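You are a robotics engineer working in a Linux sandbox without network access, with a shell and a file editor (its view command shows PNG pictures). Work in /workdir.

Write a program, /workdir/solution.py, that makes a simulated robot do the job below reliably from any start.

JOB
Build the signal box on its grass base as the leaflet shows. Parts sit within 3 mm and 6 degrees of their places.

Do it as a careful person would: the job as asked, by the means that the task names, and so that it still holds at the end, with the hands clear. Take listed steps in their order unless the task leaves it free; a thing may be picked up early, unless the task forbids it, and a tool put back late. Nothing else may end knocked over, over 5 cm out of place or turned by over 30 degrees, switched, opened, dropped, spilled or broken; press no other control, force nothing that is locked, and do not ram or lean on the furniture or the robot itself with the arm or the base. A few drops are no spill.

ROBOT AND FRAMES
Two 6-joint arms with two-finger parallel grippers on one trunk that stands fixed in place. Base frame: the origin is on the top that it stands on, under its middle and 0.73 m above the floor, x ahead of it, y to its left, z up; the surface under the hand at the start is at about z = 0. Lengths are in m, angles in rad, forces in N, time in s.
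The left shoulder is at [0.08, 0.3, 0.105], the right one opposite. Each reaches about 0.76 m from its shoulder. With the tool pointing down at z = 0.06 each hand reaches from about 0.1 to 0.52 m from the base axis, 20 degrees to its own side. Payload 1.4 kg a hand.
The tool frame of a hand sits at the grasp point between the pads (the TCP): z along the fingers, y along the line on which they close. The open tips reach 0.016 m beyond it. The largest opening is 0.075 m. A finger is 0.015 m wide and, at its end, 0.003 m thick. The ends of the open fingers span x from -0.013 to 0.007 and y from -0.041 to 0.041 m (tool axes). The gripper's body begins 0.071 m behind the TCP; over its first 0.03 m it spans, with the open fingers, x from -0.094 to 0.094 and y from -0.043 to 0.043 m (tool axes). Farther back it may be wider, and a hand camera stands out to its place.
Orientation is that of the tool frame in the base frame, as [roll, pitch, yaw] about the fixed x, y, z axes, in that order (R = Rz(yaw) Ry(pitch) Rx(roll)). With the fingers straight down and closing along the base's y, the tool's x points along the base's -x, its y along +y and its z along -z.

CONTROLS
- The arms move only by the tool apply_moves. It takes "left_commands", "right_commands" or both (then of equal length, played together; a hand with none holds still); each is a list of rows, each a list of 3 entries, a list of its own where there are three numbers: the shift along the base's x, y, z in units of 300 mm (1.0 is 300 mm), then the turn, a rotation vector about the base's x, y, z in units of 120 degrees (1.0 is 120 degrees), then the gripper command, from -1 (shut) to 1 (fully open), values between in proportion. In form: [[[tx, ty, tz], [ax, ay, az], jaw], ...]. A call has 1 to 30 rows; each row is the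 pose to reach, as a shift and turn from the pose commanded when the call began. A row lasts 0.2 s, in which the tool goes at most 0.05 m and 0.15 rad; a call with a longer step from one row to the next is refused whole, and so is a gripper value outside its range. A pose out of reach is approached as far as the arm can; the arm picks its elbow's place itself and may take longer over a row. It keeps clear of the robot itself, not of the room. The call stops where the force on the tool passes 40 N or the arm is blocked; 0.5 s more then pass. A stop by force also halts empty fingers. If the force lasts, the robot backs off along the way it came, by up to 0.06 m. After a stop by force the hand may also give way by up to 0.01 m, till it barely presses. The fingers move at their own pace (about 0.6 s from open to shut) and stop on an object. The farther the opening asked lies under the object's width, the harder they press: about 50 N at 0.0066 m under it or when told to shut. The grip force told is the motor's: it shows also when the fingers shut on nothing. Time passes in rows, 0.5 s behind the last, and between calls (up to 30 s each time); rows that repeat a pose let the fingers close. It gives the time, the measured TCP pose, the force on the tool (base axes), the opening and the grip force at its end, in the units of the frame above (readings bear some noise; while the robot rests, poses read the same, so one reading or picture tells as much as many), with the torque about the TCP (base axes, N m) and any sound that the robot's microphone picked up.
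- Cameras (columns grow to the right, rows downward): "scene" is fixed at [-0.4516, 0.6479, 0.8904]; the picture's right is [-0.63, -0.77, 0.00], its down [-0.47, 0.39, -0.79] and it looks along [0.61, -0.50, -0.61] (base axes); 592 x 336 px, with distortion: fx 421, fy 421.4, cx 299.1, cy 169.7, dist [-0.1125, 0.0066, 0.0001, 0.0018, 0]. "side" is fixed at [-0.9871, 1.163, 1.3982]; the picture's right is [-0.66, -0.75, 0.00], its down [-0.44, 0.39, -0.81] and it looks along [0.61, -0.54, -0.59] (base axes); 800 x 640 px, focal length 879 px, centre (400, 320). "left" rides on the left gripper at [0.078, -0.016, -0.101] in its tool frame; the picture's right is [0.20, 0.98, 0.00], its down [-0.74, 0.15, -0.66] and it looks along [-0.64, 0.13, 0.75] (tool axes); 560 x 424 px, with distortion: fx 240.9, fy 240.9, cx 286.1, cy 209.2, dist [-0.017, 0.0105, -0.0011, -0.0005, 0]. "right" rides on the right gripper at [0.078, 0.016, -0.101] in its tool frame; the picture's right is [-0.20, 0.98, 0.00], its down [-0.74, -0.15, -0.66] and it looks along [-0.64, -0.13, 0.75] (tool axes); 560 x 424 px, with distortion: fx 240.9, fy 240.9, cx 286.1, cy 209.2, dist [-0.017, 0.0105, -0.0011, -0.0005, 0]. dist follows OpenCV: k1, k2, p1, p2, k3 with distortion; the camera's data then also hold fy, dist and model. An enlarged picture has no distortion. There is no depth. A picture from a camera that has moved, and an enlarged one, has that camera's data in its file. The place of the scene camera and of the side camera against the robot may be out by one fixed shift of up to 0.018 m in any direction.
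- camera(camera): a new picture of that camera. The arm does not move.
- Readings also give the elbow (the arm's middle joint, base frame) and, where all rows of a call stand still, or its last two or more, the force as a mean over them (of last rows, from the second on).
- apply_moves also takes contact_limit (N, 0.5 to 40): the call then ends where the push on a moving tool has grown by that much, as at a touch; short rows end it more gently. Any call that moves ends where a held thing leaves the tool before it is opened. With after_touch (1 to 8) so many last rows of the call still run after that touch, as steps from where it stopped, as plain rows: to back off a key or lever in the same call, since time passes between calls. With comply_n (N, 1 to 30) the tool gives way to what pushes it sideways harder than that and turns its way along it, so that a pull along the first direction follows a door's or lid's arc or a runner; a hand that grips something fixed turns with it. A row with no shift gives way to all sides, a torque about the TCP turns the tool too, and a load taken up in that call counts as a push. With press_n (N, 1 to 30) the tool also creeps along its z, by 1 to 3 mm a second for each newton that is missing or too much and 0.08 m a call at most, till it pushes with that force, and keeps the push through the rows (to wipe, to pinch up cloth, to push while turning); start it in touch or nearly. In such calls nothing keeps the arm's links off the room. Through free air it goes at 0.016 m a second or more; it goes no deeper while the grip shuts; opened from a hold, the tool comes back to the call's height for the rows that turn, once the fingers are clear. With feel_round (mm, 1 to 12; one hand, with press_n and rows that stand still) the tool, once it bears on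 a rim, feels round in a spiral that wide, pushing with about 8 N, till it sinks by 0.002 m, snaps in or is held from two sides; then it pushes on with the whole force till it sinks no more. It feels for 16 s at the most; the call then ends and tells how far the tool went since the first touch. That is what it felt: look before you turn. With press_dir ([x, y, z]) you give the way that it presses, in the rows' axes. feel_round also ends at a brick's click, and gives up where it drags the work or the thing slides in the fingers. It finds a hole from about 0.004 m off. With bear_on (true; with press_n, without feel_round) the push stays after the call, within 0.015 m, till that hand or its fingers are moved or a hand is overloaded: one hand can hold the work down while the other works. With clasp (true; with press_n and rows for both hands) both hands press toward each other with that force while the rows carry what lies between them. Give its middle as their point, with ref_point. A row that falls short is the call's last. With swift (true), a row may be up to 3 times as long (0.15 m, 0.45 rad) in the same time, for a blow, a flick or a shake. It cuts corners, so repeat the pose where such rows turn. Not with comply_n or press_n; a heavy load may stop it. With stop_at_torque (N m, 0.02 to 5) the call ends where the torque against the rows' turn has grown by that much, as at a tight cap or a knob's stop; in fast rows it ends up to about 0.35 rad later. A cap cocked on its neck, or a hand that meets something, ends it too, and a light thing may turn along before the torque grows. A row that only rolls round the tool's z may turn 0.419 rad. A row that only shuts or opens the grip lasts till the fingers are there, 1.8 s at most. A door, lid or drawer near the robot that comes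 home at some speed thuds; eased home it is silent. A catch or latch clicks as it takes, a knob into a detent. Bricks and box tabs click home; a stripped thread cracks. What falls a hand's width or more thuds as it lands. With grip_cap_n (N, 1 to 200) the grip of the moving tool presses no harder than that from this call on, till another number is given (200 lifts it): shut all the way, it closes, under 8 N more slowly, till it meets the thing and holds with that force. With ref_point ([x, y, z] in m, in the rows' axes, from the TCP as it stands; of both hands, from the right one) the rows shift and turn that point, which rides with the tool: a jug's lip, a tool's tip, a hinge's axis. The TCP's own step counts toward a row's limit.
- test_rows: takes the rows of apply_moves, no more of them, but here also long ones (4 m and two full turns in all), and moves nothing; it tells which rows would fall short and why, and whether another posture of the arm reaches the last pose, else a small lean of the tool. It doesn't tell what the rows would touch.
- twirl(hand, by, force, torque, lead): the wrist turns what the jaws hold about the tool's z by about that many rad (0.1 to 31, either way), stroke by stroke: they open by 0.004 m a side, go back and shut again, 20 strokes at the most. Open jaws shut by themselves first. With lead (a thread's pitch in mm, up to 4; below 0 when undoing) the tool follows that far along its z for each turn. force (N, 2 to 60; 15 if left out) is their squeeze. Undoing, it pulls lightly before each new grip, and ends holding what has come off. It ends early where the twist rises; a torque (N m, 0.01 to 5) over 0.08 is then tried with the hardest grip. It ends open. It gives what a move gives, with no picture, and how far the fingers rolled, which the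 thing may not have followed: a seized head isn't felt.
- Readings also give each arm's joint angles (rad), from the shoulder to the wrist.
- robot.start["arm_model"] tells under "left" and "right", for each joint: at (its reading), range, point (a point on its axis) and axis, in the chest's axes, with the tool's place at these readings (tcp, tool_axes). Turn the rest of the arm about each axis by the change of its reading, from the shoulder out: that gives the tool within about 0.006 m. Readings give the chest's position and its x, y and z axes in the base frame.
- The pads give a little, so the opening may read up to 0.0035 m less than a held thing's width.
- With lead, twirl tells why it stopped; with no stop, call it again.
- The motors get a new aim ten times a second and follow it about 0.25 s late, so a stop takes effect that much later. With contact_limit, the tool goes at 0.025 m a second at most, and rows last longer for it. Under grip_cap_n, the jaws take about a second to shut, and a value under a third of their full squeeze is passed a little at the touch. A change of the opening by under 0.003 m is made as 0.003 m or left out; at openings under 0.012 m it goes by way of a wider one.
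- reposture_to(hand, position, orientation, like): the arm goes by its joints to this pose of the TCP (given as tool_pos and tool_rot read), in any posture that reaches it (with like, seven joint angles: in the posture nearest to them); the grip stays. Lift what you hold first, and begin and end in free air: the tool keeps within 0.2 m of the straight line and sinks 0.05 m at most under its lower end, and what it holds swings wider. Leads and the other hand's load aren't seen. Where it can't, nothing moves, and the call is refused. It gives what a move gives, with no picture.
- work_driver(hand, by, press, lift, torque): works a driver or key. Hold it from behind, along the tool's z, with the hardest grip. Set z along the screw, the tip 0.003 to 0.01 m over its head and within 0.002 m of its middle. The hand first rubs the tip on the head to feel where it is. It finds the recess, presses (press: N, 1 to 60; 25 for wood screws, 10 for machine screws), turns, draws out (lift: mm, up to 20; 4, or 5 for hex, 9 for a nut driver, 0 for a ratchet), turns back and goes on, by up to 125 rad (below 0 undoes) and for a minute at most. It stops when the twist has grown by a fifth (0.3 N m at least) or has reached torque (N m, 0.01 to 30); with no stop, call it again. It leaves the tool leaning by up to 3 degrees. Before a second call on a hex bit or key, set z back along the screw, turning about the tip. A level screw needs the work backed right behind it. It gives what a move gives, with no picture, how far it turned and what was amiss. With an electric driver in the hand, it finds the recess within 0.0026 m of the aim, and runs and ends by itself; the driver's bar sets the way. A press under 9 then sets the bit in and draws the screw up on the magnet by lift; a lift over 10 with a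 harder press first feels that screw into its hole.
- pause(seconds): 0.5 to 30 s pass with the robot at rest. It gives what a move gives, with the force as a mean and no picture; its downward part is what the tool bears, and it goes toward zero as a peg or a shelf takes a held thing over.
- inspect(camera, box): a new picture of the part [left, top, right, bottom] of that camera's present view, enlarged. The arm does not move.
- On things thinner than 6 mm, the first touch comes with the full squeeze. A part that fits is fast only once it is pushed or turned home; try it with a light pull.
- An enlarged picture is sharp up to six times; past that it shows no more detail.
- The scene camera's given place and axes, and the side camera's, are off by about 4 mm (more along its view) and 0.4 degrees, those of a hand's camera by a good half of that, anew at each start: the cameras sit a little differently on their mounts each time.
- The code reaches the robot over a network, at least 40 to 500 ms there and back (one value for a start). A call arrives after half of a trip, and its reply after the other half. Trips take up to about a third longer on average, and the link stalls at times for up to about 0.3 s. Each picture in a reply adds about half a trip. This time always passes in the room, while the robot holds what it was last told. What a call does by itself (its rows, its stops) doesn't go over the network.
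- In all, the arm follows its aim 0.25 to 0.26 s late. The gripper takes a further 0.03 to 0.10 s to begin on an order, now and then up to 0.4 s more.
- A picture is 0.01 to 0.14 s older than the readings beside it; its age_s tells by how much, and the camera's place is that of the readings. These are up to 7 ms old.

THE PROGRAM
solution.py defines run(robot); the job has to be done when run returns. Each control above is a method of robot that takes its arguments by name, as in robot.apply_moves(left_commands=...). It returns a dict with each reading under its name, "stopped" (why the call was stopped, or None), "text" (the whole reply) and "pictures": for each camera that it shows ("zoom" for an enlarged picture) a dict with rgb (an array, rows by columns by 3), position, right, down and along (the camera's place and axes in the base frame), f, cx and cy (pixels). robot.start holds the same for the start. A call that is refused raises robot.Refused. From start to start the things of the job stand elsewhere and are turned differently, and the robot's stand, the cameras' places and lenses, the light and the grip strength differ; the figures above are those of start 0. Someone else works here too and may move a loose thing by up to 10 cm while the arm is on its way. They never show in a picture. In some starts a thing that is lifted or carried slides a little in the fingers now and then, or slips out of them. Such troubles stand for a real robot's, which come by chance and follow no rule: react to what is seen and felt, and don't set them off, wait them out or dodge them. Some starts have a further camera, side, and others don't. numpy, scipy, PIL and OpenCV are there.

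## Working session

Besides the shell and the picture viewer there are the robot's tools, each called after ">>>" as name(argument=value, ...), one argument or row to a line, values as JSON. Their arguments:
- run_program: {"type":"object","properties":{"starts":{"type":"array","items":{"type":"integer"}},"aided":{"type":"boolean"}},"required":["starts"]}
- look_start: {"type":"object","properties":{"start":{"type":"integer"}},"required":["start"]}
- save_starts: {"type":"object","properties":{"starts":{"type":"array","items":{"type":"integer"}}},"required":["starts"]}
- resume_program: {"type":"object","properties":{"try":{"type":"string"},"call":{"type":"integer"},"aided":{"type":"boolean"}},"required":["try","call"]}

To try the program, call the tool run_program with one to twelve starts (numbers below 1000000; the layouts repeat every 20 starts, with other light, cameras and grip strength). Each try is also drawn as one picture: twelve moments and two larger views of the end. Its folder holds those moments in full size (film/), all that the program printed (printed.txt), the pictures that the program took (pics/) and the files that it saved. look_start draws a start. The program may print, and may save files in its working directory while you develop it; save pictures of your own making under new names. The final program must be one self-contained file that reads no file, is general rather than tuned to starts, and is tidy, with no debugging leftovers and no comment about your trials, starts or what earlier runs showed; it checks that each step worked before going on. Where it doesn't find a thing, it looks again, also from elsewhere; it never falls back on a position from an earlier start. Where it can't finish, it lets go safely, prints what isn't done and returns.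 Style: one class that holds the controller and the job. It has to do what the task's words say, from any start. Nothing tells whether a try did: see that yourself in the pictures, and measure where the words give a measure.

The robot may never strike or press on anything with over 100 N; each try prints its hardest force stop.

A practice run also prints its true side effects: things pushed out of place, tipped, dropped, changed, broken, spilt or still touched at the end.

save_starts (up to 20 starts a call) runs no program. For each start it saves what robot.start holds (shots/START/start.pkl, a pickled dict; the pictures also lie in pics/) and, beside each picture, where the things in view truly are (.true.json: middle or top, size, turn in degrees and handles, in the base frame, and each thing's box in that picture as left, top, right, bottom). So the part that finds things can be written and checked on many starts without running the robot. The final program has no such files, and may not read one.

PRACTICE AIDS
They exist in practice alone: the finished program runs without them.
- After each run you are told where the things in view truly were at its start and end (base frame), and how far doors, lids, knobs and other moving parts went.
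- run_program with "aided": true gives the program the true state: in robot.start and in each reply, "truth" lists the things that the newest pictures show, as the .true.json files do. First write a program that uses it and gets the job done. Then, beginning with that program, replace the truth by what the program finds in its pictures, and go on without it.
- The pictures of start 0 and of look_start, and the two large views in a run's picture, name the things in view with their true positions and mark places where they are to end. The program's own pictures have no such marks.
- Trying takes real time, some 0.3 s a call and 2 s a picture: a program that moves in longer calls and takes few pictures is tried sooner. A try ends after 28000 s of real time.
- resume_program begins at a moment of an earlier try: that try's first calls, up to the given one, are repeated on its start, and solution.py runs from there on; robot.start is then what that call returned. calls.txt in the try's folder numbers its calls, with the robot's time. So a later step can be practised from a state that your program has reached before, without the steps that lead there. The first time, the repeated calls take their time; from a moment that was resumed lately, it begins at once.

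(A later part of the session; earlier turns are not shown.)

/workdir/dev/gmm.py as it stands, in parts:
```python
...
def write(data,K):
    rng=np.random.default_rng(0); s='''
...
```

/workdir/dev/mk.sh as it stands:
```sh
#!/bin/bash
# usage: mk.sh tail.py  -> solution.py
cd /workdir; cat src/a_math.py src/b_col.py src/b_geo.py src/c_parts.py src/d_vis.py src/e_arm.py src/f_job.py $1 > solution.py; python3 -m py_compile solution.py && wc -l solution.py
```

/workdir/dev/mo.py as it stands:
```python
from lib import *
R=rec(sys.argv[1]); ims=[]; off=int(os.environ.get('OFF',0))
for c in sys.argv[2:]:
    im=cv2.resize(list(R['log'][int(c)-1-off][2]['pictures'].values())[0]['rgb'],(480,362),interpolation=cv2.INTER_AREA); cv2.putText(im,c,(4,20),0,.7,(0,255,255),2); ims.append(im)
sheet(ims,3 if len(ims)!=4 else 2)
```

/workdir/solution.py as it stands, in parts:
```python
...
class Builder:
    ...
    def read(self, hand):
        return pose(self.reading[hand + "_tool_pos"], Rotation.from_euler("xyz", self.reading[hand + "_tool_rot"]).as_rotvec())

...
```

```bash
cd /workdir; sed -n 691,1020p src/f_job.py
```

```text
            some = self.rng.permutation(len(spots))[:max(len(spots) // (attempt + 1), 6)]
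            first = self.transfer(name, source, spots[some], onward[some])
            if first.cost < best.cost:
                spot = some[first.goal]
                first.spot = spots[spot]
                first.cost += self.imagine(name, first.spot, spots[~lying]) - onward[spot] + 2 + 4 * self.stopovers * lying[spot]
                onward[spot] = np.inf
                best = min(best, first, key=lambda option: option.cost)
            if not 1.5 * (attempt + 1) < best.cost < np.inf:
                break
        return best

    def imagine(self, name, T, uprights):
        """About what it would cost to seat a part from another pose; if it lies there, it may be stood on an upright spot first."""
        now = self.pose[name], self.parent[name]
        self.pose[name], self.parent[name] = T, None
        cost = self.transfer(name, T, self.seats(name)).cost
        if cost > 20 and T[2, 2] < 0.5 and len(uprights):
            cost = min(cost, self.transfer(name, T, uprights).cost + 10)
        self.pose[name], self.parent[name] = now
        return min(cost, 100)

    def choices(self, name, hand, poses, gaps, without):
        """A mixed choice of the grasps in which a hand can have a part at one of some poses."""
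        (tools, widths, costs), lift, found = self.grasps(name), self.headroom(name, poses[0]), []
        strains = self.strain(hand, poses @ tools[:, None], lift)
        goals = (strains + self.rng.exponential(5, strains.shape)).argmin(1)
        costs = costs + strains[np.arange(len(goals)), goals]
        for g in np.argsort(costs + self.rng.exponential(8, len(costs)))[:min(80, np.isfinite(costs).sum())]:
            tight, opening = self.tightness(hand, poses[goals[g]] @ tools[g], widths[g], gaps, lift, without)
            found.append(SimpleNamespace(cost=costs[g] + tight, hand=hand, grasp=tools[g], skew=0, width=widths[g], straddle=opening, meeting=None))
        return found

    def passing(self, name):
        """The next move of the best way to a part's seat on which one hand passes it to the other."""
        holder, pairs = self.parent[name], []
        for giver in [holder] if holder in HANDS else HANDS:
            firsts = ([SimpleNamespace(cost=0, hand=giver, grasp=inv(self.pose[name]), width=self.width[giver])] if holder in HANDS
                      else self.choices(name, giver, self.where(name)[None], STRADDLE, None))
            seconds = self.choices(name, OTHER[giver], self.seats(name), RELEASE, name)
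            pairs += [(first, second) for first in firsts for second in seconds if first.cost + second.cost < np.inf]
        for first, second in sorted(pairs, key=lambda pair: pair[0].cost + pair[1].cost):
            if all(gap(gripper(a.hand, round((a.width + extra) / MM), 4 * MM), a.grasp @ WITHDRAWAL,
                       gripper(b.hand, round(b.width / MM), 4 * MM), b.grasp).min() > (2 if holder in HANDS else 4) * MM
                   for a, b, extra in ((first, second, 0), (first, second, STRADDLE[0]), (second, first, STRADDLE[0]))):
                second.meeting = self.meeting(first, second)
                if second.meeting is not None:
                    plan = second if holder in HANDS else first
                    plan.cost = first.cost + second.cost + 40
                    return plan
        return SimpleNamespace(cost=np.inf)

    def meeting(self, *grips):
        """A pose in free air at which both hands can hold a part in their grasps, if there is one."""
        poses = pose(self.rng.uniform((0.22, -0.2, 0.15), (0.45, 0.2, 0.3), (8000, 3)), Rotation.random(8000, self.rng).as_rotvec())
        q = {grip.hand: self.solve(grip.hand, poses[:, None] @ grip.grasp @ WITHDRAWAL[[0, -1]]) for grip in grips}
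        ease = np.minimum(*(leeway(q[hand]).min(1) for hand in HANDS))
        for i in np.argsort(-ease)[:min(25, (ease > 0.1).sum())]:
            if all(self.room(hand, q[hand][i], others=self.arm_balls(OTHER[hand], q[OTHER[hand]][i, 0])[:14]).min() > 0.01 for hand in HANDS):
                return poses[i]
        return None

    def station(self, hand, name, goal):
        """Takes the other hand's camera to where it best sees the held part go in."""
        watcher, thing = OTHER[hand], self.things[name]
        tools = raised(goal @ inv(self.pose[name]), np.array([0, thing.entry, self.headroom(name, goal)]))
        worker = self.arm_balls(hand, np.r_[self.solve(hand, tools), [self.q[hand]]])
        points = carry(raised(goal, np.array([0, thing.entry])), self.rng.choice(thing.edge.points, 40)).reshape(-1, 3)
        q, cameras = self.vantages(watcher, points, 0.16, 0.45)
        free = np.flatnonzero(self.room(watcher, q, others=worker.reshape(-1, 4)) > 0.03)[:60]
        scene = [(self.things[n].solid, self.where(n)) for n in self.known() if n != name] + [(gripper(hand, round(self.width[hand] / MM)), tools[1])]
        own = (tools[1] @ self.pose[EYE[hand]])[:3, 3] - points.mean(0)
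        merits = []
        for camera in cameras[free]:
            seen, sight = carry(inv(camera), points), camera[:3, 3] - points.mean(0)
            depth = cast([(shape, inv(camera) @ T) for shape, T in scene], seen[:, :2] / seen[:, 2:])[0]
            shown = (depth > seen[:, 2] - 2 * MM) & (coverage(camera, points)[0] > 0) & ~blocked(carry(inv(camera), worker[1, :14, :3]), worker[1, :14, 3], seen[:, :2] / seen[:, 2:])
            merits.append(shown.mean() * (0.3 + norm(np.cross(own, sight)) / norm(own) / norm(sight)) / norm(sight) ** 0.5)
        if merits:
            self.travel(watcher, q[free[np.argmax(merits)]])

    # ---- handling

    def surroundings(self, name, poses, margin):
        thing = self.things[name]
        return carry(np.array(poses), thing.box + np.sign(thing.box - thing.middle) * margin).reshape(-1, 3)

    def check(self, hand, name, needed=True):
        """Measures a part in an enlarged picture, and gives it up as lost if it isn't there."""
        misses = self.misses[name]
        shown = name in self.observe(hand, self.surroundings(name, [self.where(name)], 0.008))
        if self.misses[name] > misses or misses and needed and not shown:
            raise RuntimeError(f"the {name} is not where it was")

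    def approach(self, hand, tool, lift, name):
        """Goes to well above a tool pose and makes sure that a part there, and the loose ones round it, haven't been moved."""
        self.travel(hand, self.solve(hand, raised(off_foot(tool), self.ceiling(hand, off_foot(tool), max(lift, 0.07)))))
        self.observe(hand)
        self.check(hand, name)
        for other in self.known():
            if self.misses.get(other) and self.parent[other] is None:
                self.check(hand, other, needed=False)

    def holds(self, hand):
        return max(self.width[hand] - 4 * MM, 0.5 * MM) < self.reading[hand + "_opening"] < self.width[hand] + 2 * MM

    def grip(self, name, plan):
        """Shuts the fingers on a part, if they have come to where they can take it."""
        self.width[plan.hand], self.poor_grip = plan.width, abs(plan.skew) > 0.1
        if self.stray(plan.hand, self.where(name) @ plan.grasp @ askew(plan.skew)) > 5 * MM:
            raise RuntimeError(f"the fingers can't get to the {name}")
        self.set_jaw(plan.hand, 0)
        if not self.holds(plan.hand):
            raise RuntimeError(f"the fingers missed the {name}")
        self.attach(name, plan.hand)
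        self.pose[name] = askew(plan.skew) @ self.pose[name]
        self.loosen(name, about(inv(self.pose[name]), spread(1, 1.5 + 12 * abs(plan.skew))))

    def pick(self, name, plan):
        hand, lift = plan.hand, self.headroom(name, self.where(name))
        flat = np.ptp(carry(self.where(name), self.things[name].box)[:, 2]) < 9 * MM

        def tool(height=0):
            return raised(self.where(name) @ plan.grasp @ askew(plan.skew), height)

        self.failed.append((hand, tool()))
        self.park(OTHER[hand], [self.solve(hand, tool())])
        self.jaw[hand] = min(WIDEST, plan.width + 0.04)
        self.approach(hand, tool(), lift, name)
        self.set_jaw(hand, plan.straddle)
        self.settle(hand, tool(0.6 * lift), 1.2 * MM)
        self.check(hand, name)
        for height in (5 * MM, -3 * MM * flat):
            touched = self.reach(hand, tool(height), pace=0.005, contact_limit=8)
            if self.where(hand)[2, 3] > tool(2 * MM if touched else max(height, 0) + 4 * MM)[2, 3]:
                raise RuntimeError(f"the fingers were held up on their way down to the {name}")
        self.grip(name, plan)
        self.rise(hand, max(lift, 0.04))
        self.failed.clear()

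    def hand_over(self, name, plan):
        taker, giver = plan.hand, OTHER[plan.hand]
        offering = self.solve(giver, plan.meeting @ inv(self.pose[name]))
        self.park(taker, [offering])
        self.travel(giver, offering)
        self.jaw[taker] = min(WIDEST, plan.width + STRADDLE[0])
        self.travel(taker, self.solve(taker, self.where(name) @ plan.grasp @ WITHDRAWAL[-1]))
        self.loosen(name, 0.04 * self.doubt(name))
        for way in WITHDRAWAL[[2, 1, 0]]:
            self.watch(giver, name, self.where(name))
            if self.reach(taker, self.where(name) @ plan.grasp @ way, pace=0.005, contact_limit=10):
                raise RuntimeError(f"the fingers met something on their way to the {name}")
        self.grip(name, plan)
        self.set_jaw(giver, self.width[giver] + STRADDLE[0])
        self.reach(giver, self.where(giver) @ WITHDRAWAL[-1], pace=0.007)

    def watch(self, hand, name, goal):
        """Measures the held part and what is round its goal, with both hands' cameras."""
        points = self.surroundings(name, [self.where(name), goal], 0.015)
        shown = [self.observe(eye, points) for eye in (OTHER[hand], hand)]
        if self.misses["base"] and "base" not in map(self.parent.get, sum(shown, [])):
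            raise RuntimeError("the base is not where it was")
        return shown

    def slid(self, name, plan):
        """Whether the held part sits so differently in the fingers that the room found for them no longer holds."""
        knuckle = np.array([0, 0, -0.05, 1])
        return norm((inv(self.pose[name]) - plan.grasp) @ knuckle) > 6 * MM

    def above(self, name, goal):
        """How high the highest corner of a part is above where it should be."""
        corners = self.things[name].box
        return (carry(self.where(name), corners) - carry(goal, corners))[:, 2].max()

    def lower(self, hand, name, goal, force):
        """Lets the held part straight down till it bears on something."""
        while (height := self.above(name, goal)) > -2 * MM:
            if self.reach(hand, raised(goal, max(height - 0.015, -3 * MM)) @ inv(self.pose[name]), pace=0.002, contact_limit=force) or height < 0.012:
                return

    def feel(self, hand):
        """Feels round for the hole with a held part that bears on its rim."""
        self.play(hand, [self.read(hand)] * 2, press_n=5, press_dir=[0, 0, -1], feel_round=3)

    def put(self, name, plan):
        hand, thing = plan.hand, self.things[name]
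        entry = thing.entry if plan.spot is None else 0

        def goal(height=0):
            return raised(self.aim(name, plan), height)

        self.park(OTHER[hand], [self.solve(hand, goal() @ inv(self.pose[name]))])
        self.loosen(name, 0.04 * self.doubt(name))
        self.approach(hand, goal() @ inv(self.pose[name]), self.headroom(name, goal()), "base")
        self.station(hand, name, goal())
        self.watch(hand, name, goal())
        if self.slid(name, plan):
            return
        for attempt in range(6):
            inside = self.above(name, goal()) < entry - 8 * MM
            if not inside:
                self.settle(hand, goal(entry + 4 * MM) @ inv(self.pose[name]), MM)
                self.watch(hand, name, goal())
                if self.slid(name, plan):
                    return self.rise(hand, 0.04)
                if self.stray(hand, goal(entry + 4 * MM) @ inv(self.pose[name])) > (0.7 * MM if entry else 2 * MM):
                    self.settle(hand, goal(entry + 4 * MM) @ inv(self.pose[name]), 0.6 * MM)
            self.lower(hand, name, goal(), 10 if inside else 5)
            if entry and self.above(name, goal()) > max(entry - 3 * MM, 2.5 * MM):
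                self.feel(hand)
                self.lower(hand, name, goal(), 5)
            self.watch(hand, name, goal())
            centred = not entry or attempt > 2 or norm(self.drift(name, self.where(name))) < (1.3 + 0.25 * attempt) * MM
            if centred and self.above(name, goal()) < (min((2.2 + 0.5 * attempt) * MM, entry - 1.5 * MM) if entry else (4.5 + 1.5 * attempt) * MM):
                break
        else:
            self.poor_grip = True
            raise RuntimeError(f"the {name} doesn't go in")
        self.stopovers += plan.spot is not None
        self.set_jaw(hand, plan.release)
        self.attach(name, "base" if plan.spot is None else None)
        self.loosen(name, about(pose(thing.middle), spread(0.7, 1)))
        self.rise(hand, max(self.headroom(name, goal()), 0.055))
        self.watch(hand, name, goal())

    def seated(self, name):
        if name not in self.known() or self.parent[name] in HANDS:
            return False
        miss = [twist_of(inv(seat) @ self.where(name)) for seat in self.seats(name)]
        return any(norm(m[:3] * (1, 1, 0.8)) < 2.5 * MM and norm(m[3:5 if self.things[name].round else 6]) < 4.5 * DEG for m in miss)

    def suspects(self):
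        """The finished parts that pictures keep failing to show, apart from those that a later part shuts in."""
        shut_in = [name for cover, names in COVERS.items() if cover not in self.undone for name in names]
        return [name for name in list(self.kit)[1:] if self.misses[name] > 5 and name not in self.undone + shut_in]

    def review(self, name):
        """Looks at a finished part from all round; if it is gone from its place, it is to be done again."""
        self.views, self.misses[name], verdicts = [], 0, []
        for _ in range(3):
            self.study(carry(self.where(name), self.things[name].middle[None])[0], 0.06)
        for view in self.views:
            self.posture(view.q)
            if self.measure(view, "base"):
                verdicts.append(self.measure(view, name))
        self.take({})
        if verdicts.count(False) > 1 + 3 * verdicts.count(True):
            self.undone = [other for other in self.kit if other in (name, *self.undone)]
            self.refind(name)

    def advance(self, name):
        """Takes the next step toward seating a part: finding what is missing comes first."""
        astray = [n for n in self.kit if n in self.lost or self.setbacks and self.misses[n] and self.parent[n] is None]
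        if self.lost & set(BOARDS):
            self.survey()
        elif astray:
            self.refind(astray[0])
        elif busy := [hand for hand in HANDS if self.load(hand) not in (None, name)]:
            self.let_go(busy[0])
        elif self.parent[name] not in HANDS:
            self.pick(name, self.plan(name))
        else:
            plan = self.plan(name)
            (self.put if plan.meeting is None else self.hand_over)(name, plan)

    def recover(self):
        """Gets the hands clear after a setback."""
        for hand in HANDS:
            name = self.load(hand)
            if name and not self.holds(hand):
                self.attach(name, None)
                self.misses[name] = 1
            if not self.load(hand) and self.jaw[hand] == 0:
                self.set_jaw(hand, self.reading[hand + "_opening"] + RELEASE[0])
            if self.where(hand)[2, 3] < 0.15:
                self.rise(hand, 0.06)
        hand, self.in_way = self.in_way, None
        if hand:
            self.park(hand)

    def fit(self):
        """Seats the first part that isn't in place, and recovers from each setback on the way."""
        trouble, self.setbacks, self.stopovers = None, 0, 0
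        for _ in range(80):
            try:
                if trouble:
                    self.recover()
                elif suspects := self.suspects():
                    self.review(suspects[0])
                elif self.seated(self.undone[0]):
                    return
                else:
                    self.advance(self.undone[0])
                trouble = None
            except (RuntimeError, self.robot.Refused) as setback:
                trouble = setback
                self.setbacks += 1
                if self.setbacks > 18:
                    raise
        raise RuntimeError(f"the {self.undone[0]} doesn't stay in its place")

    def let_go(self, hand):
        """Sets down what a hand still holds: on a free spot if there is a way, else gently where it is."""
        with suppress(RuntimeError, self.robot.Refused):
            spots = self.spots(name := self.load(hand), on_edge=True)
            plan = self.transfer(name, None, spots)
            if plan.cost < np.inf:
                plan.spot = spots[plan.goal]
                self.put(name, plan)
        if name := self.load(hand):
            with suppress(RuntimeError, self.robot.Refused):
                self.reach(hand, raised(self.where(hand), -self.where(hand)[2, 3]), pace=0.005, contact_limit=5)
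            self.attach(name, None)
            self.set_jaw(hand, self.width[hand] + RELEASE[0])
            self.rise(hand, 0.06)

    def build(self):
        try:
            while self.undone:
                self.fit()
                self.undone.pop(0)
        except Exception as trouble:
            print(f"Not done ({trouble}). Not in place: {', '.join(self.undone)}.")
        for hand in HANDS:
            with suppress(RuntimeError, self.robot.Refused):
                self.recover()
            with suppress(RuntimeError, self.robot.Refused):
                if self.load(hand):
                    self.let_go(hand)
                self.park(hand)
```

```bash
cd /workdir; cat dev/devtail.py dev/rec.py | head -120; printf '\n\ndef run(robot):\n    Builder(robot).build()\n' > dev/plain.py; dev/mk.sh dev/plain.py; python3 - <<'E'
import ast,re,collections
src=open('/workdir/solution.py').read()
t=ast.parse(src)
names=collections.Counter()
for n in ast.walk(t):
    if isinstance(n,ast.Name) and isinstance(n.ctx,ast.Load): names[n.id]+=1
    if isinstance(n,ast.Attribute) and isinstance(n.ctx,ast.Load): names[n.attr]+=1
for n in ast.walk(t):
    if isinstance(n,(ast.FunctionDef,)) and not names[n.name]: print('unused def',n.name)
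    if isinstance(n,ast.Name) and isinstance(n.ctx,ast.Store) and not names[n.id] and n.id!='_': print('unused name',n.id,n.lineno)
    if isinstance(n,ast.Attribute) and isinstance(n.ctx,ast.Store) and not names[n.attr]: print('unused attr',n.attr,n.lineno)
    if isinstance(n,ast.keyword) and n.arg and not names[n.arg]: print('kw',n.arg,n.lineno)
    if isinstance(n,(ast.Import,ast.ImportFrom)):
        for a in n.names:
            if not names[a.asname or a.name]: print('unused import',a.name)
for f in ast.walk(t):
    if isinstance(f,ast.FunctionDef):
        loads={n.id for n in ast.walk(f) if isinstance(n,ast.Name) and isinstance(n.ctx,ast.Load)}
        for n in ast.walk(f):
            if isinstance(n,ast.Name) and isinstance(n.ctx,ast.Store) and n.id not in loads and n.id!='_': print('local unused',f.name,n.id,n.lineno)
        for a in f.args.args:
            if a.arg not in loads and a.arg!='self': print('arg unused',f.name,a.arg)
L=[len(l) for l in src.split('\n')]
for k in (120,130,140,150,160): print(k,sum(x>k for x in L))
print(len(src))
E
```

```text
NAMES={'signal box base':'base','brick staircase':'stairs','window wall':'window wall','long plain wall':'long wall','door wall':'door wall','short plain wall':'short wall','cabin floor':'floor','lever frame':'levers','iron stove':'stove','glazed cabin':'cabin','slate roof':'roof','brick chimney':'chimney','water butt':'butt'}
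def true_of(t):
    T=pose(turn=(0,0,t['yaw']*DEG))@pose(turn=(t['tilt']*DEG,0,0)); T[:3,3]=np.array(t['centre'])-T[:3,2]*t['size'][2]/2; return T
RESUME_FILE=RESUME and '/workdir/runs/%s/ck%d.pkl'%RESUME
class Dev(Builder):
    def __init__(s,r):
        s.out=open('log.txt','w',buffering=1); s.troubles=[]; s.depth=0; s.meas=[]; 
        if RESUME:
            ck=pickle.load(open(RESUME_FILE,'rb')); r.truth=ck.pop('truth'); now=r.start; r.start=dict(now,pictures=ck['lens']); r.offset=RESUME[1]
        super().__init__(r)
        if RESUME: s.__dict__.update(ck); s.take(now)
    def say(s,*a): print('%d'%(len(s.robot.log)+s.robot.offset),' '.join(' '.join(map(str,a)).split()).replace('[ ','[').replace(' ]',']'),file=s.out)
    def truth(s): return {NAMES[n]:t for n,t in s.robot.truth.items() if n in NAMES}
    def measure(s,view,name):
        r=super().measure(view,name)
        if r is not None: s.meas.append(name.split()[0]+('' if r else '(MISS)'))
        return r
    def observe(s,hand,points=None):
        s.meas=[]; r=super().observe(hand,points); 
        if VERBOSE>1 or 'MISS' in ''.join(s.meas): s.say('obs',hand[0],'wide' if points is None else 'zoom',' '.join(s.meas))
        return r
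    def search(s,name,views,fallen):
        l,T=super().search(name,views,fallen); t=s.truth().get(name); e=None
        if t and T is not None:
            p=360/len(s.kit[name].twins[:24] if s.kit[name].round else s.kit[name].twins[:2] if 'wall' in name else s.kit[name].twins)
            e=np.r_[(T[:3,3]+T[:3,2]*t['size'][2]/2-t['centre'])*1000,(np.degrees(np.arctan2(T[1,0],T[0,0]))-t['yaw']+p/2)%p-p/2,np.degrees(np.arccos(np.clip(T[2,2],-1,1)))-t['tilt']]
        s.say('search',name,round(l,2),None if e is None else e.round())
        return l,T
    def merits(s,name):
        r=super().merits(name); s.say('ends',name,r[0].round(3).tolist()); return r
    def study(s,middle,half):
        s.say('study',np.round(middle,2),half); super().study(middle,half)
    def find_panel(s,name,near):
        super().find_panel(name,near); t=s.robot.truth.get('signal box '+name); T=s.where(name)@at(96*(name=='leaflet'))
        if t: s.say('panel',name,((T[:2,3]-t['centre'][:2])*1000).round(),round(np.degrees(twist_of(T)[5])-t['yaw']-90))
    KEEP='pose parent cov errors q jaw width lost misses setbacks ground front sides mount lens reading undone poor_grip'.split()
    def advance(s,name):
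        pickle.dump(dict({k:getattr(s,k) for k in s.KEEP},truth=s.robot.truth),open('ck%d.pkl'%(len(s.robot.log)+s.robot.offset),'wb')); return super().advance(name)
    def feel(s,hand):
        a=s.where(hand); super().feel(hand); s.say('FEEL',(s.where(hand)-a)[:3,3]*1000,s.reading['stopped'],s.reading['text'][:250] if VERBOSE else '')
    def plan(s,name):
        t=time.process_time(); p=super().plan(name); G=s.where(name)@p.grasp
        s.say('plan',name,p.hand,'cost %.1f'%p.cost,'pass' if not hasattr(p,'spot') else 'spot' if p.spot is not None else 'seat',(p.grasp[:3,3]*1000).round(),'dir',p.grasp[:3,2],'w',p.width,'skew %.2f'%p.skew if p.skew else '','%.1fs'%(time.process_time()-t)); return p
    def reach(s,hand,*targets,**k):
        r=super().reach(hand,*targets,**k); target=targets[-1]; d=(s.where(hand)-target)[:3,3]*1000
        if VERBOSE and len(targets)==1: s.say('reach z %.1f'%(target[2,3]*1000),d.round(1),'F',np.array(s.reading[hand+'_ft_force']),'op %.1f'%(s.reading[hand+'_opening']*1000),(s.reading['stopped'] or '')[:40])
        return r
    def settle(s,hand,target,tol):
        n=len(s.robot.log); super().settle(hand,target,tol)
        if VERBOSE: s.say('settle',len(s.robot.log)-n,'%.1f'%(s.stray(hand,target)*1000))
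    def watch(s,hand,name,goal):
        r=super().watch(hand,name,goal); s.seen=' '.join(''.join(c for c,n in (('P',name),('b','base'),('o',s.kit[name].on)) if n in x) or '-' for x in r); s.rel(name); return r
    def rel(s,name):
        th=s.kit[name]; m=min((twist_of(inv(x)@s.where(name)) for x in s.seats(name)),key=lambda m:norm(m[3:])); tr=s.truth(); x=''
        if name in tr and 'base' in tr:
            a=(inv(true_of(tr['base']))@np.r_[tr[name]['centre'],1])[:3]*1000; b=(inv(s.where('base'))@s.where(name)@[0,0,tr[name]['size'][2]/2,1])[:3]*1000; x='err %s tilt %s'%((b-a).round(1),tr[name]['tilt'])
        s.say('  rel',s.seen,(m[:3]*1000).round(1),np.degrees(m[3:]).round(1),x)
    def verdict(s):
        tr=s.truth(); B=inv(true_of(tr['base'])); out=[]
        for name in list(s.kit)[1:]:
            P=np.eye(4); n=name
            while n!='base': P,n=s.kit[n].place@P,s.kit[n].on
            t=tr[name]; d=norm((B@np.r_[t['centre'],1]-P@[0,0,t['size'][2]/2,1])[:3])*1000; p=360/(2 if 'wall' in name else len(s.kit[name].twins))
            y=0 if s.kit[name].round else abs((t['yaw']-tr['base']['yaw']-np.degrees(twist_of(P)[5])+p/2)%p-p/2)
            out.append((round(float(d),1),round(y),t['tilt'],name))
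        bad=[o for o in out if o[0]>3 or o[1]>4 or o[2]>4]
        return 'BAD %d %s'%(len(bad),bad[:2]) if bad else 'OK %s'%(max(out),)
def traced(n):
    f=getattr(Dev,n)
    def g(s,*a,**k):
        s.say('>',n,*[x if isinstance(x,str) else '' for x in a],s.undone[0] if n=='fit' else ''); s.depth+=1
        try: return f(s,*a,**k)
        except (RuntimeError,s.robot.Refused) as e:
            if not getattr(e,'told',0): e.told=1; s.say('!!',e); s.troubles.append(str(e)[:60])
            raise
        finally: s.depth-=1
    setattr(Dev,n,g)
for n in TRACE: traced(n)
def run(robot):
    r=Rec(robot); b=Dev(r); t=time.process_time()
    try: main(b)
    except Exception: print('\n'.join(l[:150] for l in traceback.format_exc().split('\n')[-9:] if '~' not in l and '^' not in l))
    try: r.camera(camera='scene'); v=b.verdict()
    except Exception as e: v=repr(e)
    print('cpu %d'%(time.process_time()-t),v,b.troubles[:6]); b.say('END',v)
    r.save()

import pickle, time, traceback
np.set_printoptions(precision=2, suppress=True, linewidth=200)
def pack(r):
    return dict(r,pictures={c:dict(p,rgb=cv2.imencode('.jpg',p['rgb'][...,::-1],[cv2.IMWRITE_JPEG_QUALITY,97,cv2.IMWRITE_JPEG_SAMPLING_FACTOR,cv2.IMWRITE_JPEG_SAMPLING_FACTOR_444])[1]) for c,p in r['pictures'].items()}) if r.get('pictures') else r
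class Rec:
    offset=0
    def __init__(s, robot):
        s.r, s.start, s.Refused, s.log, s.truth = robot, robot.start, robot.Refused, [], {t['name']: t for t in robot.start.get('truth', [])}
    def __getattr__(s, name):
        def call(**k):
            r = getattr(s.r, name)(**k)
            s.truth.update({t['name']: t for t in r.get('truth', [])})
            s.log.append((name, k, pack(r))); return r
        return call
    def save(s):
        pickle.dump(dict(start=s.start, log=s.log), open('rec.pkl', 'wb'))
1840 solution.py
unused def run
unused name DOWN 13
unused def __init__
kw axisb 55
kw axisc 55
kw return_inverse 125
kw area 220
kw borderMode 408
kw default 1053
kw degrees 1306
kw press_n 1689
kw press_dir 1689
kw feel_round 1689
kw contact_limit 1640
kw contact_limit 1657
kw borderMode 497
kw keepdims 548
kw contact_limit 1684
kw contact_limit 1818
120 116
130 64
140 24
150 5
160 2
105254
```

```bash
cd /workdir; grep -n "DOWN" dev/lib.py dev/fake.py dev/rp.py dev/rm.py dev/ck.py dev/mo.py dev/devtail.py; grep -n "\.area" src/*.py; for f in src/*.py; do awk -v f=$f 'length>135 {print f":"FNR": "$0}' $f; done
```

```text
src/c_parts.py:67:     steps = [box((-11, 6), (-43 + 6.4 * i, -43 + 6.4 * (i + 1) if i < 9 else 43), (0, 6.2 * (i + 1)), "brick", "stone") for i in range(10)]
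src/c_parts.py:70:                          [pinch((0, y, z), X, 22) for y, z in ((8, 38), (16, 46), (24, 46))] + [pinch((8.5, y, 70), X, 5, 1) for y in (20, 28)]
src/c_parts.py:86:                         pinches_round((12,), 15, 12) + pinches_round((27,), 4.8, 12, 6), at(36, 14.1, 13), entry=4, turns=24, lies=sides[:1], on="floor")
src/c_parts.py:92:                          [pinch((0, 0, 9), Y, 14), pinch((0, 0, 7), X, 56, 4)], at(-8, -17, 13), entry=4, turns=2, lies=sides[:1], on="floor")
src/c_parts.py:96:                         + corner_boxes((57.9, 62.2), (33.9, 38.2), (0, 44.1), "green") + corner_boxes((60.2, 61.8), (10, 12), (15, 39), "green")
src/c_parts.py:108:                           pinches_round((15, 21), 14, 2) + pinches_round((25,), 14, 2, 1) + pinches_round((33,), 8.3, 4, 2), at(36, 0, 26), entry=6, turns=4, lies=sides[:1], on="roof")
src/c_parts.py:122:                   [((-155, -120, 8), (-155, 120, 8), (1, 0, 0))] + [((-150, 125 * s, 8), (130, 125 * s, 8), (0, -s, 0)) for s in both(1)])
src/c_parts.py:127:     columns = [[(60 + 40 * np.cos(a), y + 40 * np.sin(a), z) for z in (60, 0, 145) for a in np.arange(8) * np.pi / 4] for y in both(300)]
src/d_vis.py:42:     return (px[..., 0] > border) & (px[..., 1] > border) & (px[..., 0] < view.size[0] - 1 - border) & (px[..., 1] < view.size[1] - 1 - border)
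src/d_vis.py:208:     points = np.array([[(x, 0, z + beside) for x in np.linspace(-20, 20, 15) for z in thing.courses] for beside in (0, -1.3, 1.3)]) * MM
src/e_arm.py:107:     camera = piece([(x, side + y, z) for y in both(22) for x, z in ((64, -110), (92, -84), (116, -110), (86, -140), (0, -112), (0, -140))], "robot")
src/e_arm.py:130:             free = np.minimum(*(gap(gripper("left", round(pinch_.width / MM) + extra), tools, thing.solid, np.eye(4)) for extra in (4, 8))) > MM
src/f_job.py:227:         """How well a part fits the views at best, on any side and anywhere, and its pose there. One that has fallen may lean or lie on others."""
src/f_job.py:259:             account(view, *([entry for entry, bears in zip(view.around, bearing) if bears == side] for side in (False, True)), self.sides)
src/f_job.py:313:         """How well the kept views bear out each way round that a part may be, and its pose that way. In doubt, it is the right way up."""
src/f_job.py:316:         fits = [align(view, [(thing, inv(view.camera) @ poses[0])] + view.around, about(pose(thing.middle), spread(3, 1)), self.rng) for view in self.views]
src/f_job.py:345:             for middle, half in [((0.3, 0), (0.1, 0.12))] * 2 + [((0.3, 0.23 * side), (0.21, 0.32))] * 5 + [((0.54, 0.2 * side), (0.04, 0.2))]:
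src/f_job.py:401:         """The clearance of an arm, and of what it holds, at several joint readings; daring brings the hand nearer to the robot itself."""
src/f_job.py:411:         for points, radius in [(middles, radii)] + [(carry(poses, shape.corners.reshape(-1, 3) if shape is not movers[0][0] else shape.probes), 0)
src/f_job.py:414:             fences = [z - self.ground, 0.9 * (np.minimum(self.front + 0.4 * z, BACK_WALL) - x), y - self.sides[0] - 0.03, self.sides[1] + 0.15 - y]
src/f_job.py:428:         return {hand + "_commands": [[((T[:3, 3] - start[:3, 3]) / 0.3).tolist(), (twist_of(T @ inv(start))[3:] / (120 * DEG)).tolist(),
src/f_job.py:471:                 stops = ends + self.rng.normal(size=(2, 6)) * min(attempt / 150, 0.6) + np.array([0, -1, 0, 0.5, 0, 0]) * (attempt % 10) / 16
src/f_job.py:475:             path = np.concatenate([np.linspace(a, b, 2 + int(norm((b - a) * (3, 3, 2, 2, 1, 1)) / 0.15)) for a, b in zip(corners, corners[1:])])
src/f_job.py:492:                    @ pose(np.outer(self.rng.uniform(near, far, count), (0, 0, -1)), self.rng.uniform((-0.45, -0.35, 0), (-0.25, 0.35, 0), (count, 3))))
src/f_job.py:517:         path = self.solve(hand, np.concatenate([a @ nudge(np.linspace(0, 1, 8)[:, None] * twist_of(inv(a) @ b)) for a, b in zip(stops, stops[1:])]))
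src/f_job.py:539:         return heights[np.cumprod(leeway(self.solve(hand, raised(tool, heights))) > 0).sum() - 1] if leeway(self.solve(hand, tool)) > 0 else 0
src/f_job.py:549:         rests = np.array([(swing * side, *bends, 1.3, 0, 0) for bends in ((-0.45, 1.6), (-0.7, 1.5)) for swing in (0.1, -0.1, 0.5, 0.9)])
src/f_job.py:586:         poses = level_poses(self.rng.uniform((0.15, -0.4, 0, -np.pi), (0.47, 0.4, 0, np.pi), (count, 4))) @ self.rng.choice(rests, count)
src/f_job.py:587:         on = {board: (np.abs(carry(inv(self.where(board)) @ poses, thing.box)[..., :2]) < self.things[board].half[:2] - 0.015).all((1, 2))
src/f_job.py:632:         """A part's grasps, widths, costs and skews. After a setback others come first; near a foot, narrow ones shifted away from it."""
src/f_job.py:649:             picks = costs if source is None else costs + self.strain(hand, starts, self.headroom(name, source)) + self.qualms(hand, starts)
src/f_job.py:653:                 options += [(row[goal], hand, g, goal) for goal in np.argsort(row)[:4 if source is not None else 40] if row[goal] < np.inf]
src/f_job.py:683:         """Betters a plan by one that sets the part down first. Likely spots are tried first, then any; even a poor one is a fresh start."""
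src/f_job.py:721:             found.append(SimpleNamespace(cost=costs[g] + tight, hand=hand, grasp=tools[g], skew=0, width=widths[g], straddle=opening, meeting=None))
src/f_job.py:749:             if all(self.room(hand, q[hand][i], others=self.arm_balls(OTHER[hand], q[OTHER[hand]][i, 0])[:14]).min() > 0.01 for hand in HANDS):
src/f_job.py:761:         scene = [(self.things[n].solid, self.where(n)) for n in self.known() if n != name] + [(gripper(hand, round(self.width[hand] / MM)), tools[1])]
src/f_job.py:767:             shown = (depth > seen[:, 2] - 2 * MM) & (coverage(camera, points)[0] > 0) & ~blocked(carry(inv(camera), worker[1, :14, :3]), worker[1, :14, 3], seen[:, :2] / seen[:, 2:])
src/f_job.py:868:             if self.reach(hand, raised(goal, max(height - 0.015, -3 * MM)) @ inv(self.pose[name]), pace=0.002, contact_limit=force) or height < 0.012:
src/f_job.py:904:             if centred and self.above(name, goal()) < (min((2.2 + 0.5 * attempt) * MM, entry - 1.5 * MM) if entry else (4.5 + 1.5 * attempt) * MM):
```

```bash
cd /workdir; cp -r src /tmp/src_before_wrap; cp solution.py /tmp/sol_before_wrap.py; cat > dev/wrap.py <<'E'
import tokenize,io,sys,re
LIM=120
def scan(text):
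    """candidate breaks: (line, col, depth, indent, kind)"""
    toks=list(tokenize.generate_tokens(io.StringIO(text).readline)); stack=[]; out=[]; prev=None
    for t in toks:
        if t.type in (tokenize.NL,tokenize.COMMENT): continue
        if stack and prev and prev.end[0]==t.start[0] and t.start[1]>prev.end[1]:
            kind=None
            if t.string=='for': kind=0
            elif prev.string==',': kind=1
            elif t.string in('if','else','and','or'): kind=1
            elif t.string in ('+','-','@','&','*','|') and prev.type!=tokenize.OP or t.string in ('+','-','@','&','*','|') and prev.string in ')]': kind=2
            if kind is not None: out.append((t.start[0],t.start[1],len(stack),stack[-1]+1,kind))
        if t.type==tokenize.OP and t.string in '([{': stack.append(t.start[1])
        if t.type==tokenize.OP and t.string in ')]}': stack.pop()
        prev=t
    return out
def wrap(text):
    skip=set()
    while True:
        lines=text.split('\n'); c=scan(text)
        for i,l in enumerate(lines):
            if len(l)>LIM and l not in skip: break
        else: return text,skip
        cand=[(d*10+k*4-col/40,col,ind) for ln,col,d,ind,k in c if ln==i+1 and col<=LIM+1 and ind+len(l)-col<=LIM and ind<col-12 and ind<85]
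        if not cand: skip.add(l); continue
        _,col,ind=min(cand)
        # lines that continue a bracket opened after the break would need re-indenting: leave these for the hand
        tail=l[col:]
        if sum(tail.count(x) for x in '([{')>sum(tail.count(x) for x in ')]}'): skip.add(l); continue
        lines[i:i+1]=[l[:col].rstrip(),' '*ind+tail]; text='\n'.join(lines)
for f in sys.argv[1:]:
    t,skip=wrap(open(f).read()); open(f,'w').write(t)
    for n,l in enumerate(t.split('\n')):
        if l in skip: print(f,n+1,len(l),'\n'+l)
E
python3 dev/wrap.py src/*.py
```

```text
src/d_vis.py 237 121 
    points, normals, paints = carry(rest, thing.skin.points[used]).astype("f4"), normals[used].astype("f4"), paints[used]
src/e_arm.py 143 130 
    """Turns of the tool about its fingertips that tilt the line on which they close; a light part swings into line as they do."""
src/f_job.py 161 126 
        """Fits a known thing to a view and learns from it. True if it is there, False if not, None if the view can't tell."""
src/f_job.py 203 133 
        """Refines a guess at a part's pose in the views that show it best. Returns the share of its edges that fit, and the pose."""
src/f_job.py 211 122 
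        prior, slack = about(middle, spread(3, (lean, lean, 6))), about(middle, spread(2, 2.5 if name == "base" else 0.7))
src/f_job.py 231 146 
        """How well a part fits the views at best, on any side and anywhere, and its pose there. One that has fallen may lean or lie on others."""
src/f_job.py 270 128 
        """Searches the kept views for those of some parts that are lost. Returns the likely places of any that aren't found."""
src/f_job.py 321 138 
        """How well the kept views bear out each way round that a part may be, and its pose that way. In doubt, it is the right way up."""
src/f_job.py 356 143 
            for middle, half in [((0.3, 0), (0.1, 0.12))] * 2 + [((0.3, 0.23 * side), (0.21, 0.32))] * 5 + [((0.54, 0.2 * side), (0.04, 0.2))]:
src/f_job.py 414 138 
        """The clearance of an arm, and of what it holds, at several joint readings; daring brings the hand nearer to the robot itself."""
src/f_job.py 449 133 
        """Asks the robot, once, whether it would keep clear of itself at a joint reading; it judges by the fingers as they stand."""
src/f_job.py 455 127 
            self.answers[key] = "no clear posture" not in self.robot.test_rows(**self.rows(hand, self.read(hand), way))["text"]
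src/f_job.py 483 129 
        """Goes by the joints to a posture, over or round whatever is in the way: detours are tried, and the best is bettered."""
src/f_job.py 488 141 
                stops = ends + self.rng.normal(size=(2, 6)) * min(attempt / 150, 0.6) + np.array([0, -1, 0, 0.5, 0, 0]) * (attempt % 10) / 16
src/f_job.py 606 126 
        """Free places on the table or on a board at which a part can be set down; a wall stands on its edge only if asked."""
src/f_job.py 626 123 
        """A quick cost of tool poses that are reached from above: their lean, and the joints' nearness to their limits."""
src/f_job.py 664 137 
        """A part's grasps, widths, costs and skews. After a setback others come first; near a foot, narrow ones shifted away from it."""
src/f_job.py 683 139 
            picks = costs if source is None else costs + self.strain(hand, starts, self.headroom(name, source)) + self.qualms(hand, starts)
src/f_job.py 706 133 
        """The next move on the best way to a part's seat: straight there, to a spot where it is taken anew, or to the other hand."""
src/f_job.py 719 140 
        """Betters a plan by one that sets the part down first. Likely spots are tried first, then any; even a poor one is a fresh start."""
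src/f_job.py 743 132 
        """About what it would cost to seat a part from another pose; if it lies there, it may be stood on an upright spot first."""
src/f_job.py 791 142 
            if all(self.room(hand, q[hand][i], others=self.arm_balls(OTHER[hand], q[OTHER[hand]][i, 0])[:14]).min() > 0.01 for hand in HANDS):
src/f_job.py 810 182 
            shown = (depth > seen[:, 2] - 2 * MM) & (coverage(camera, points)[0] > 0) & ~blocked(carry(inv(camera), worker[1, :14, :3]), worker[1, :14, 3], seen[:, :2] / seen[:, 2:])
src/f_job.py 830 127 
        """Goes to well above a tool pose and makes sure that a part there, and the loose ones round it, haven't been moved."""
```

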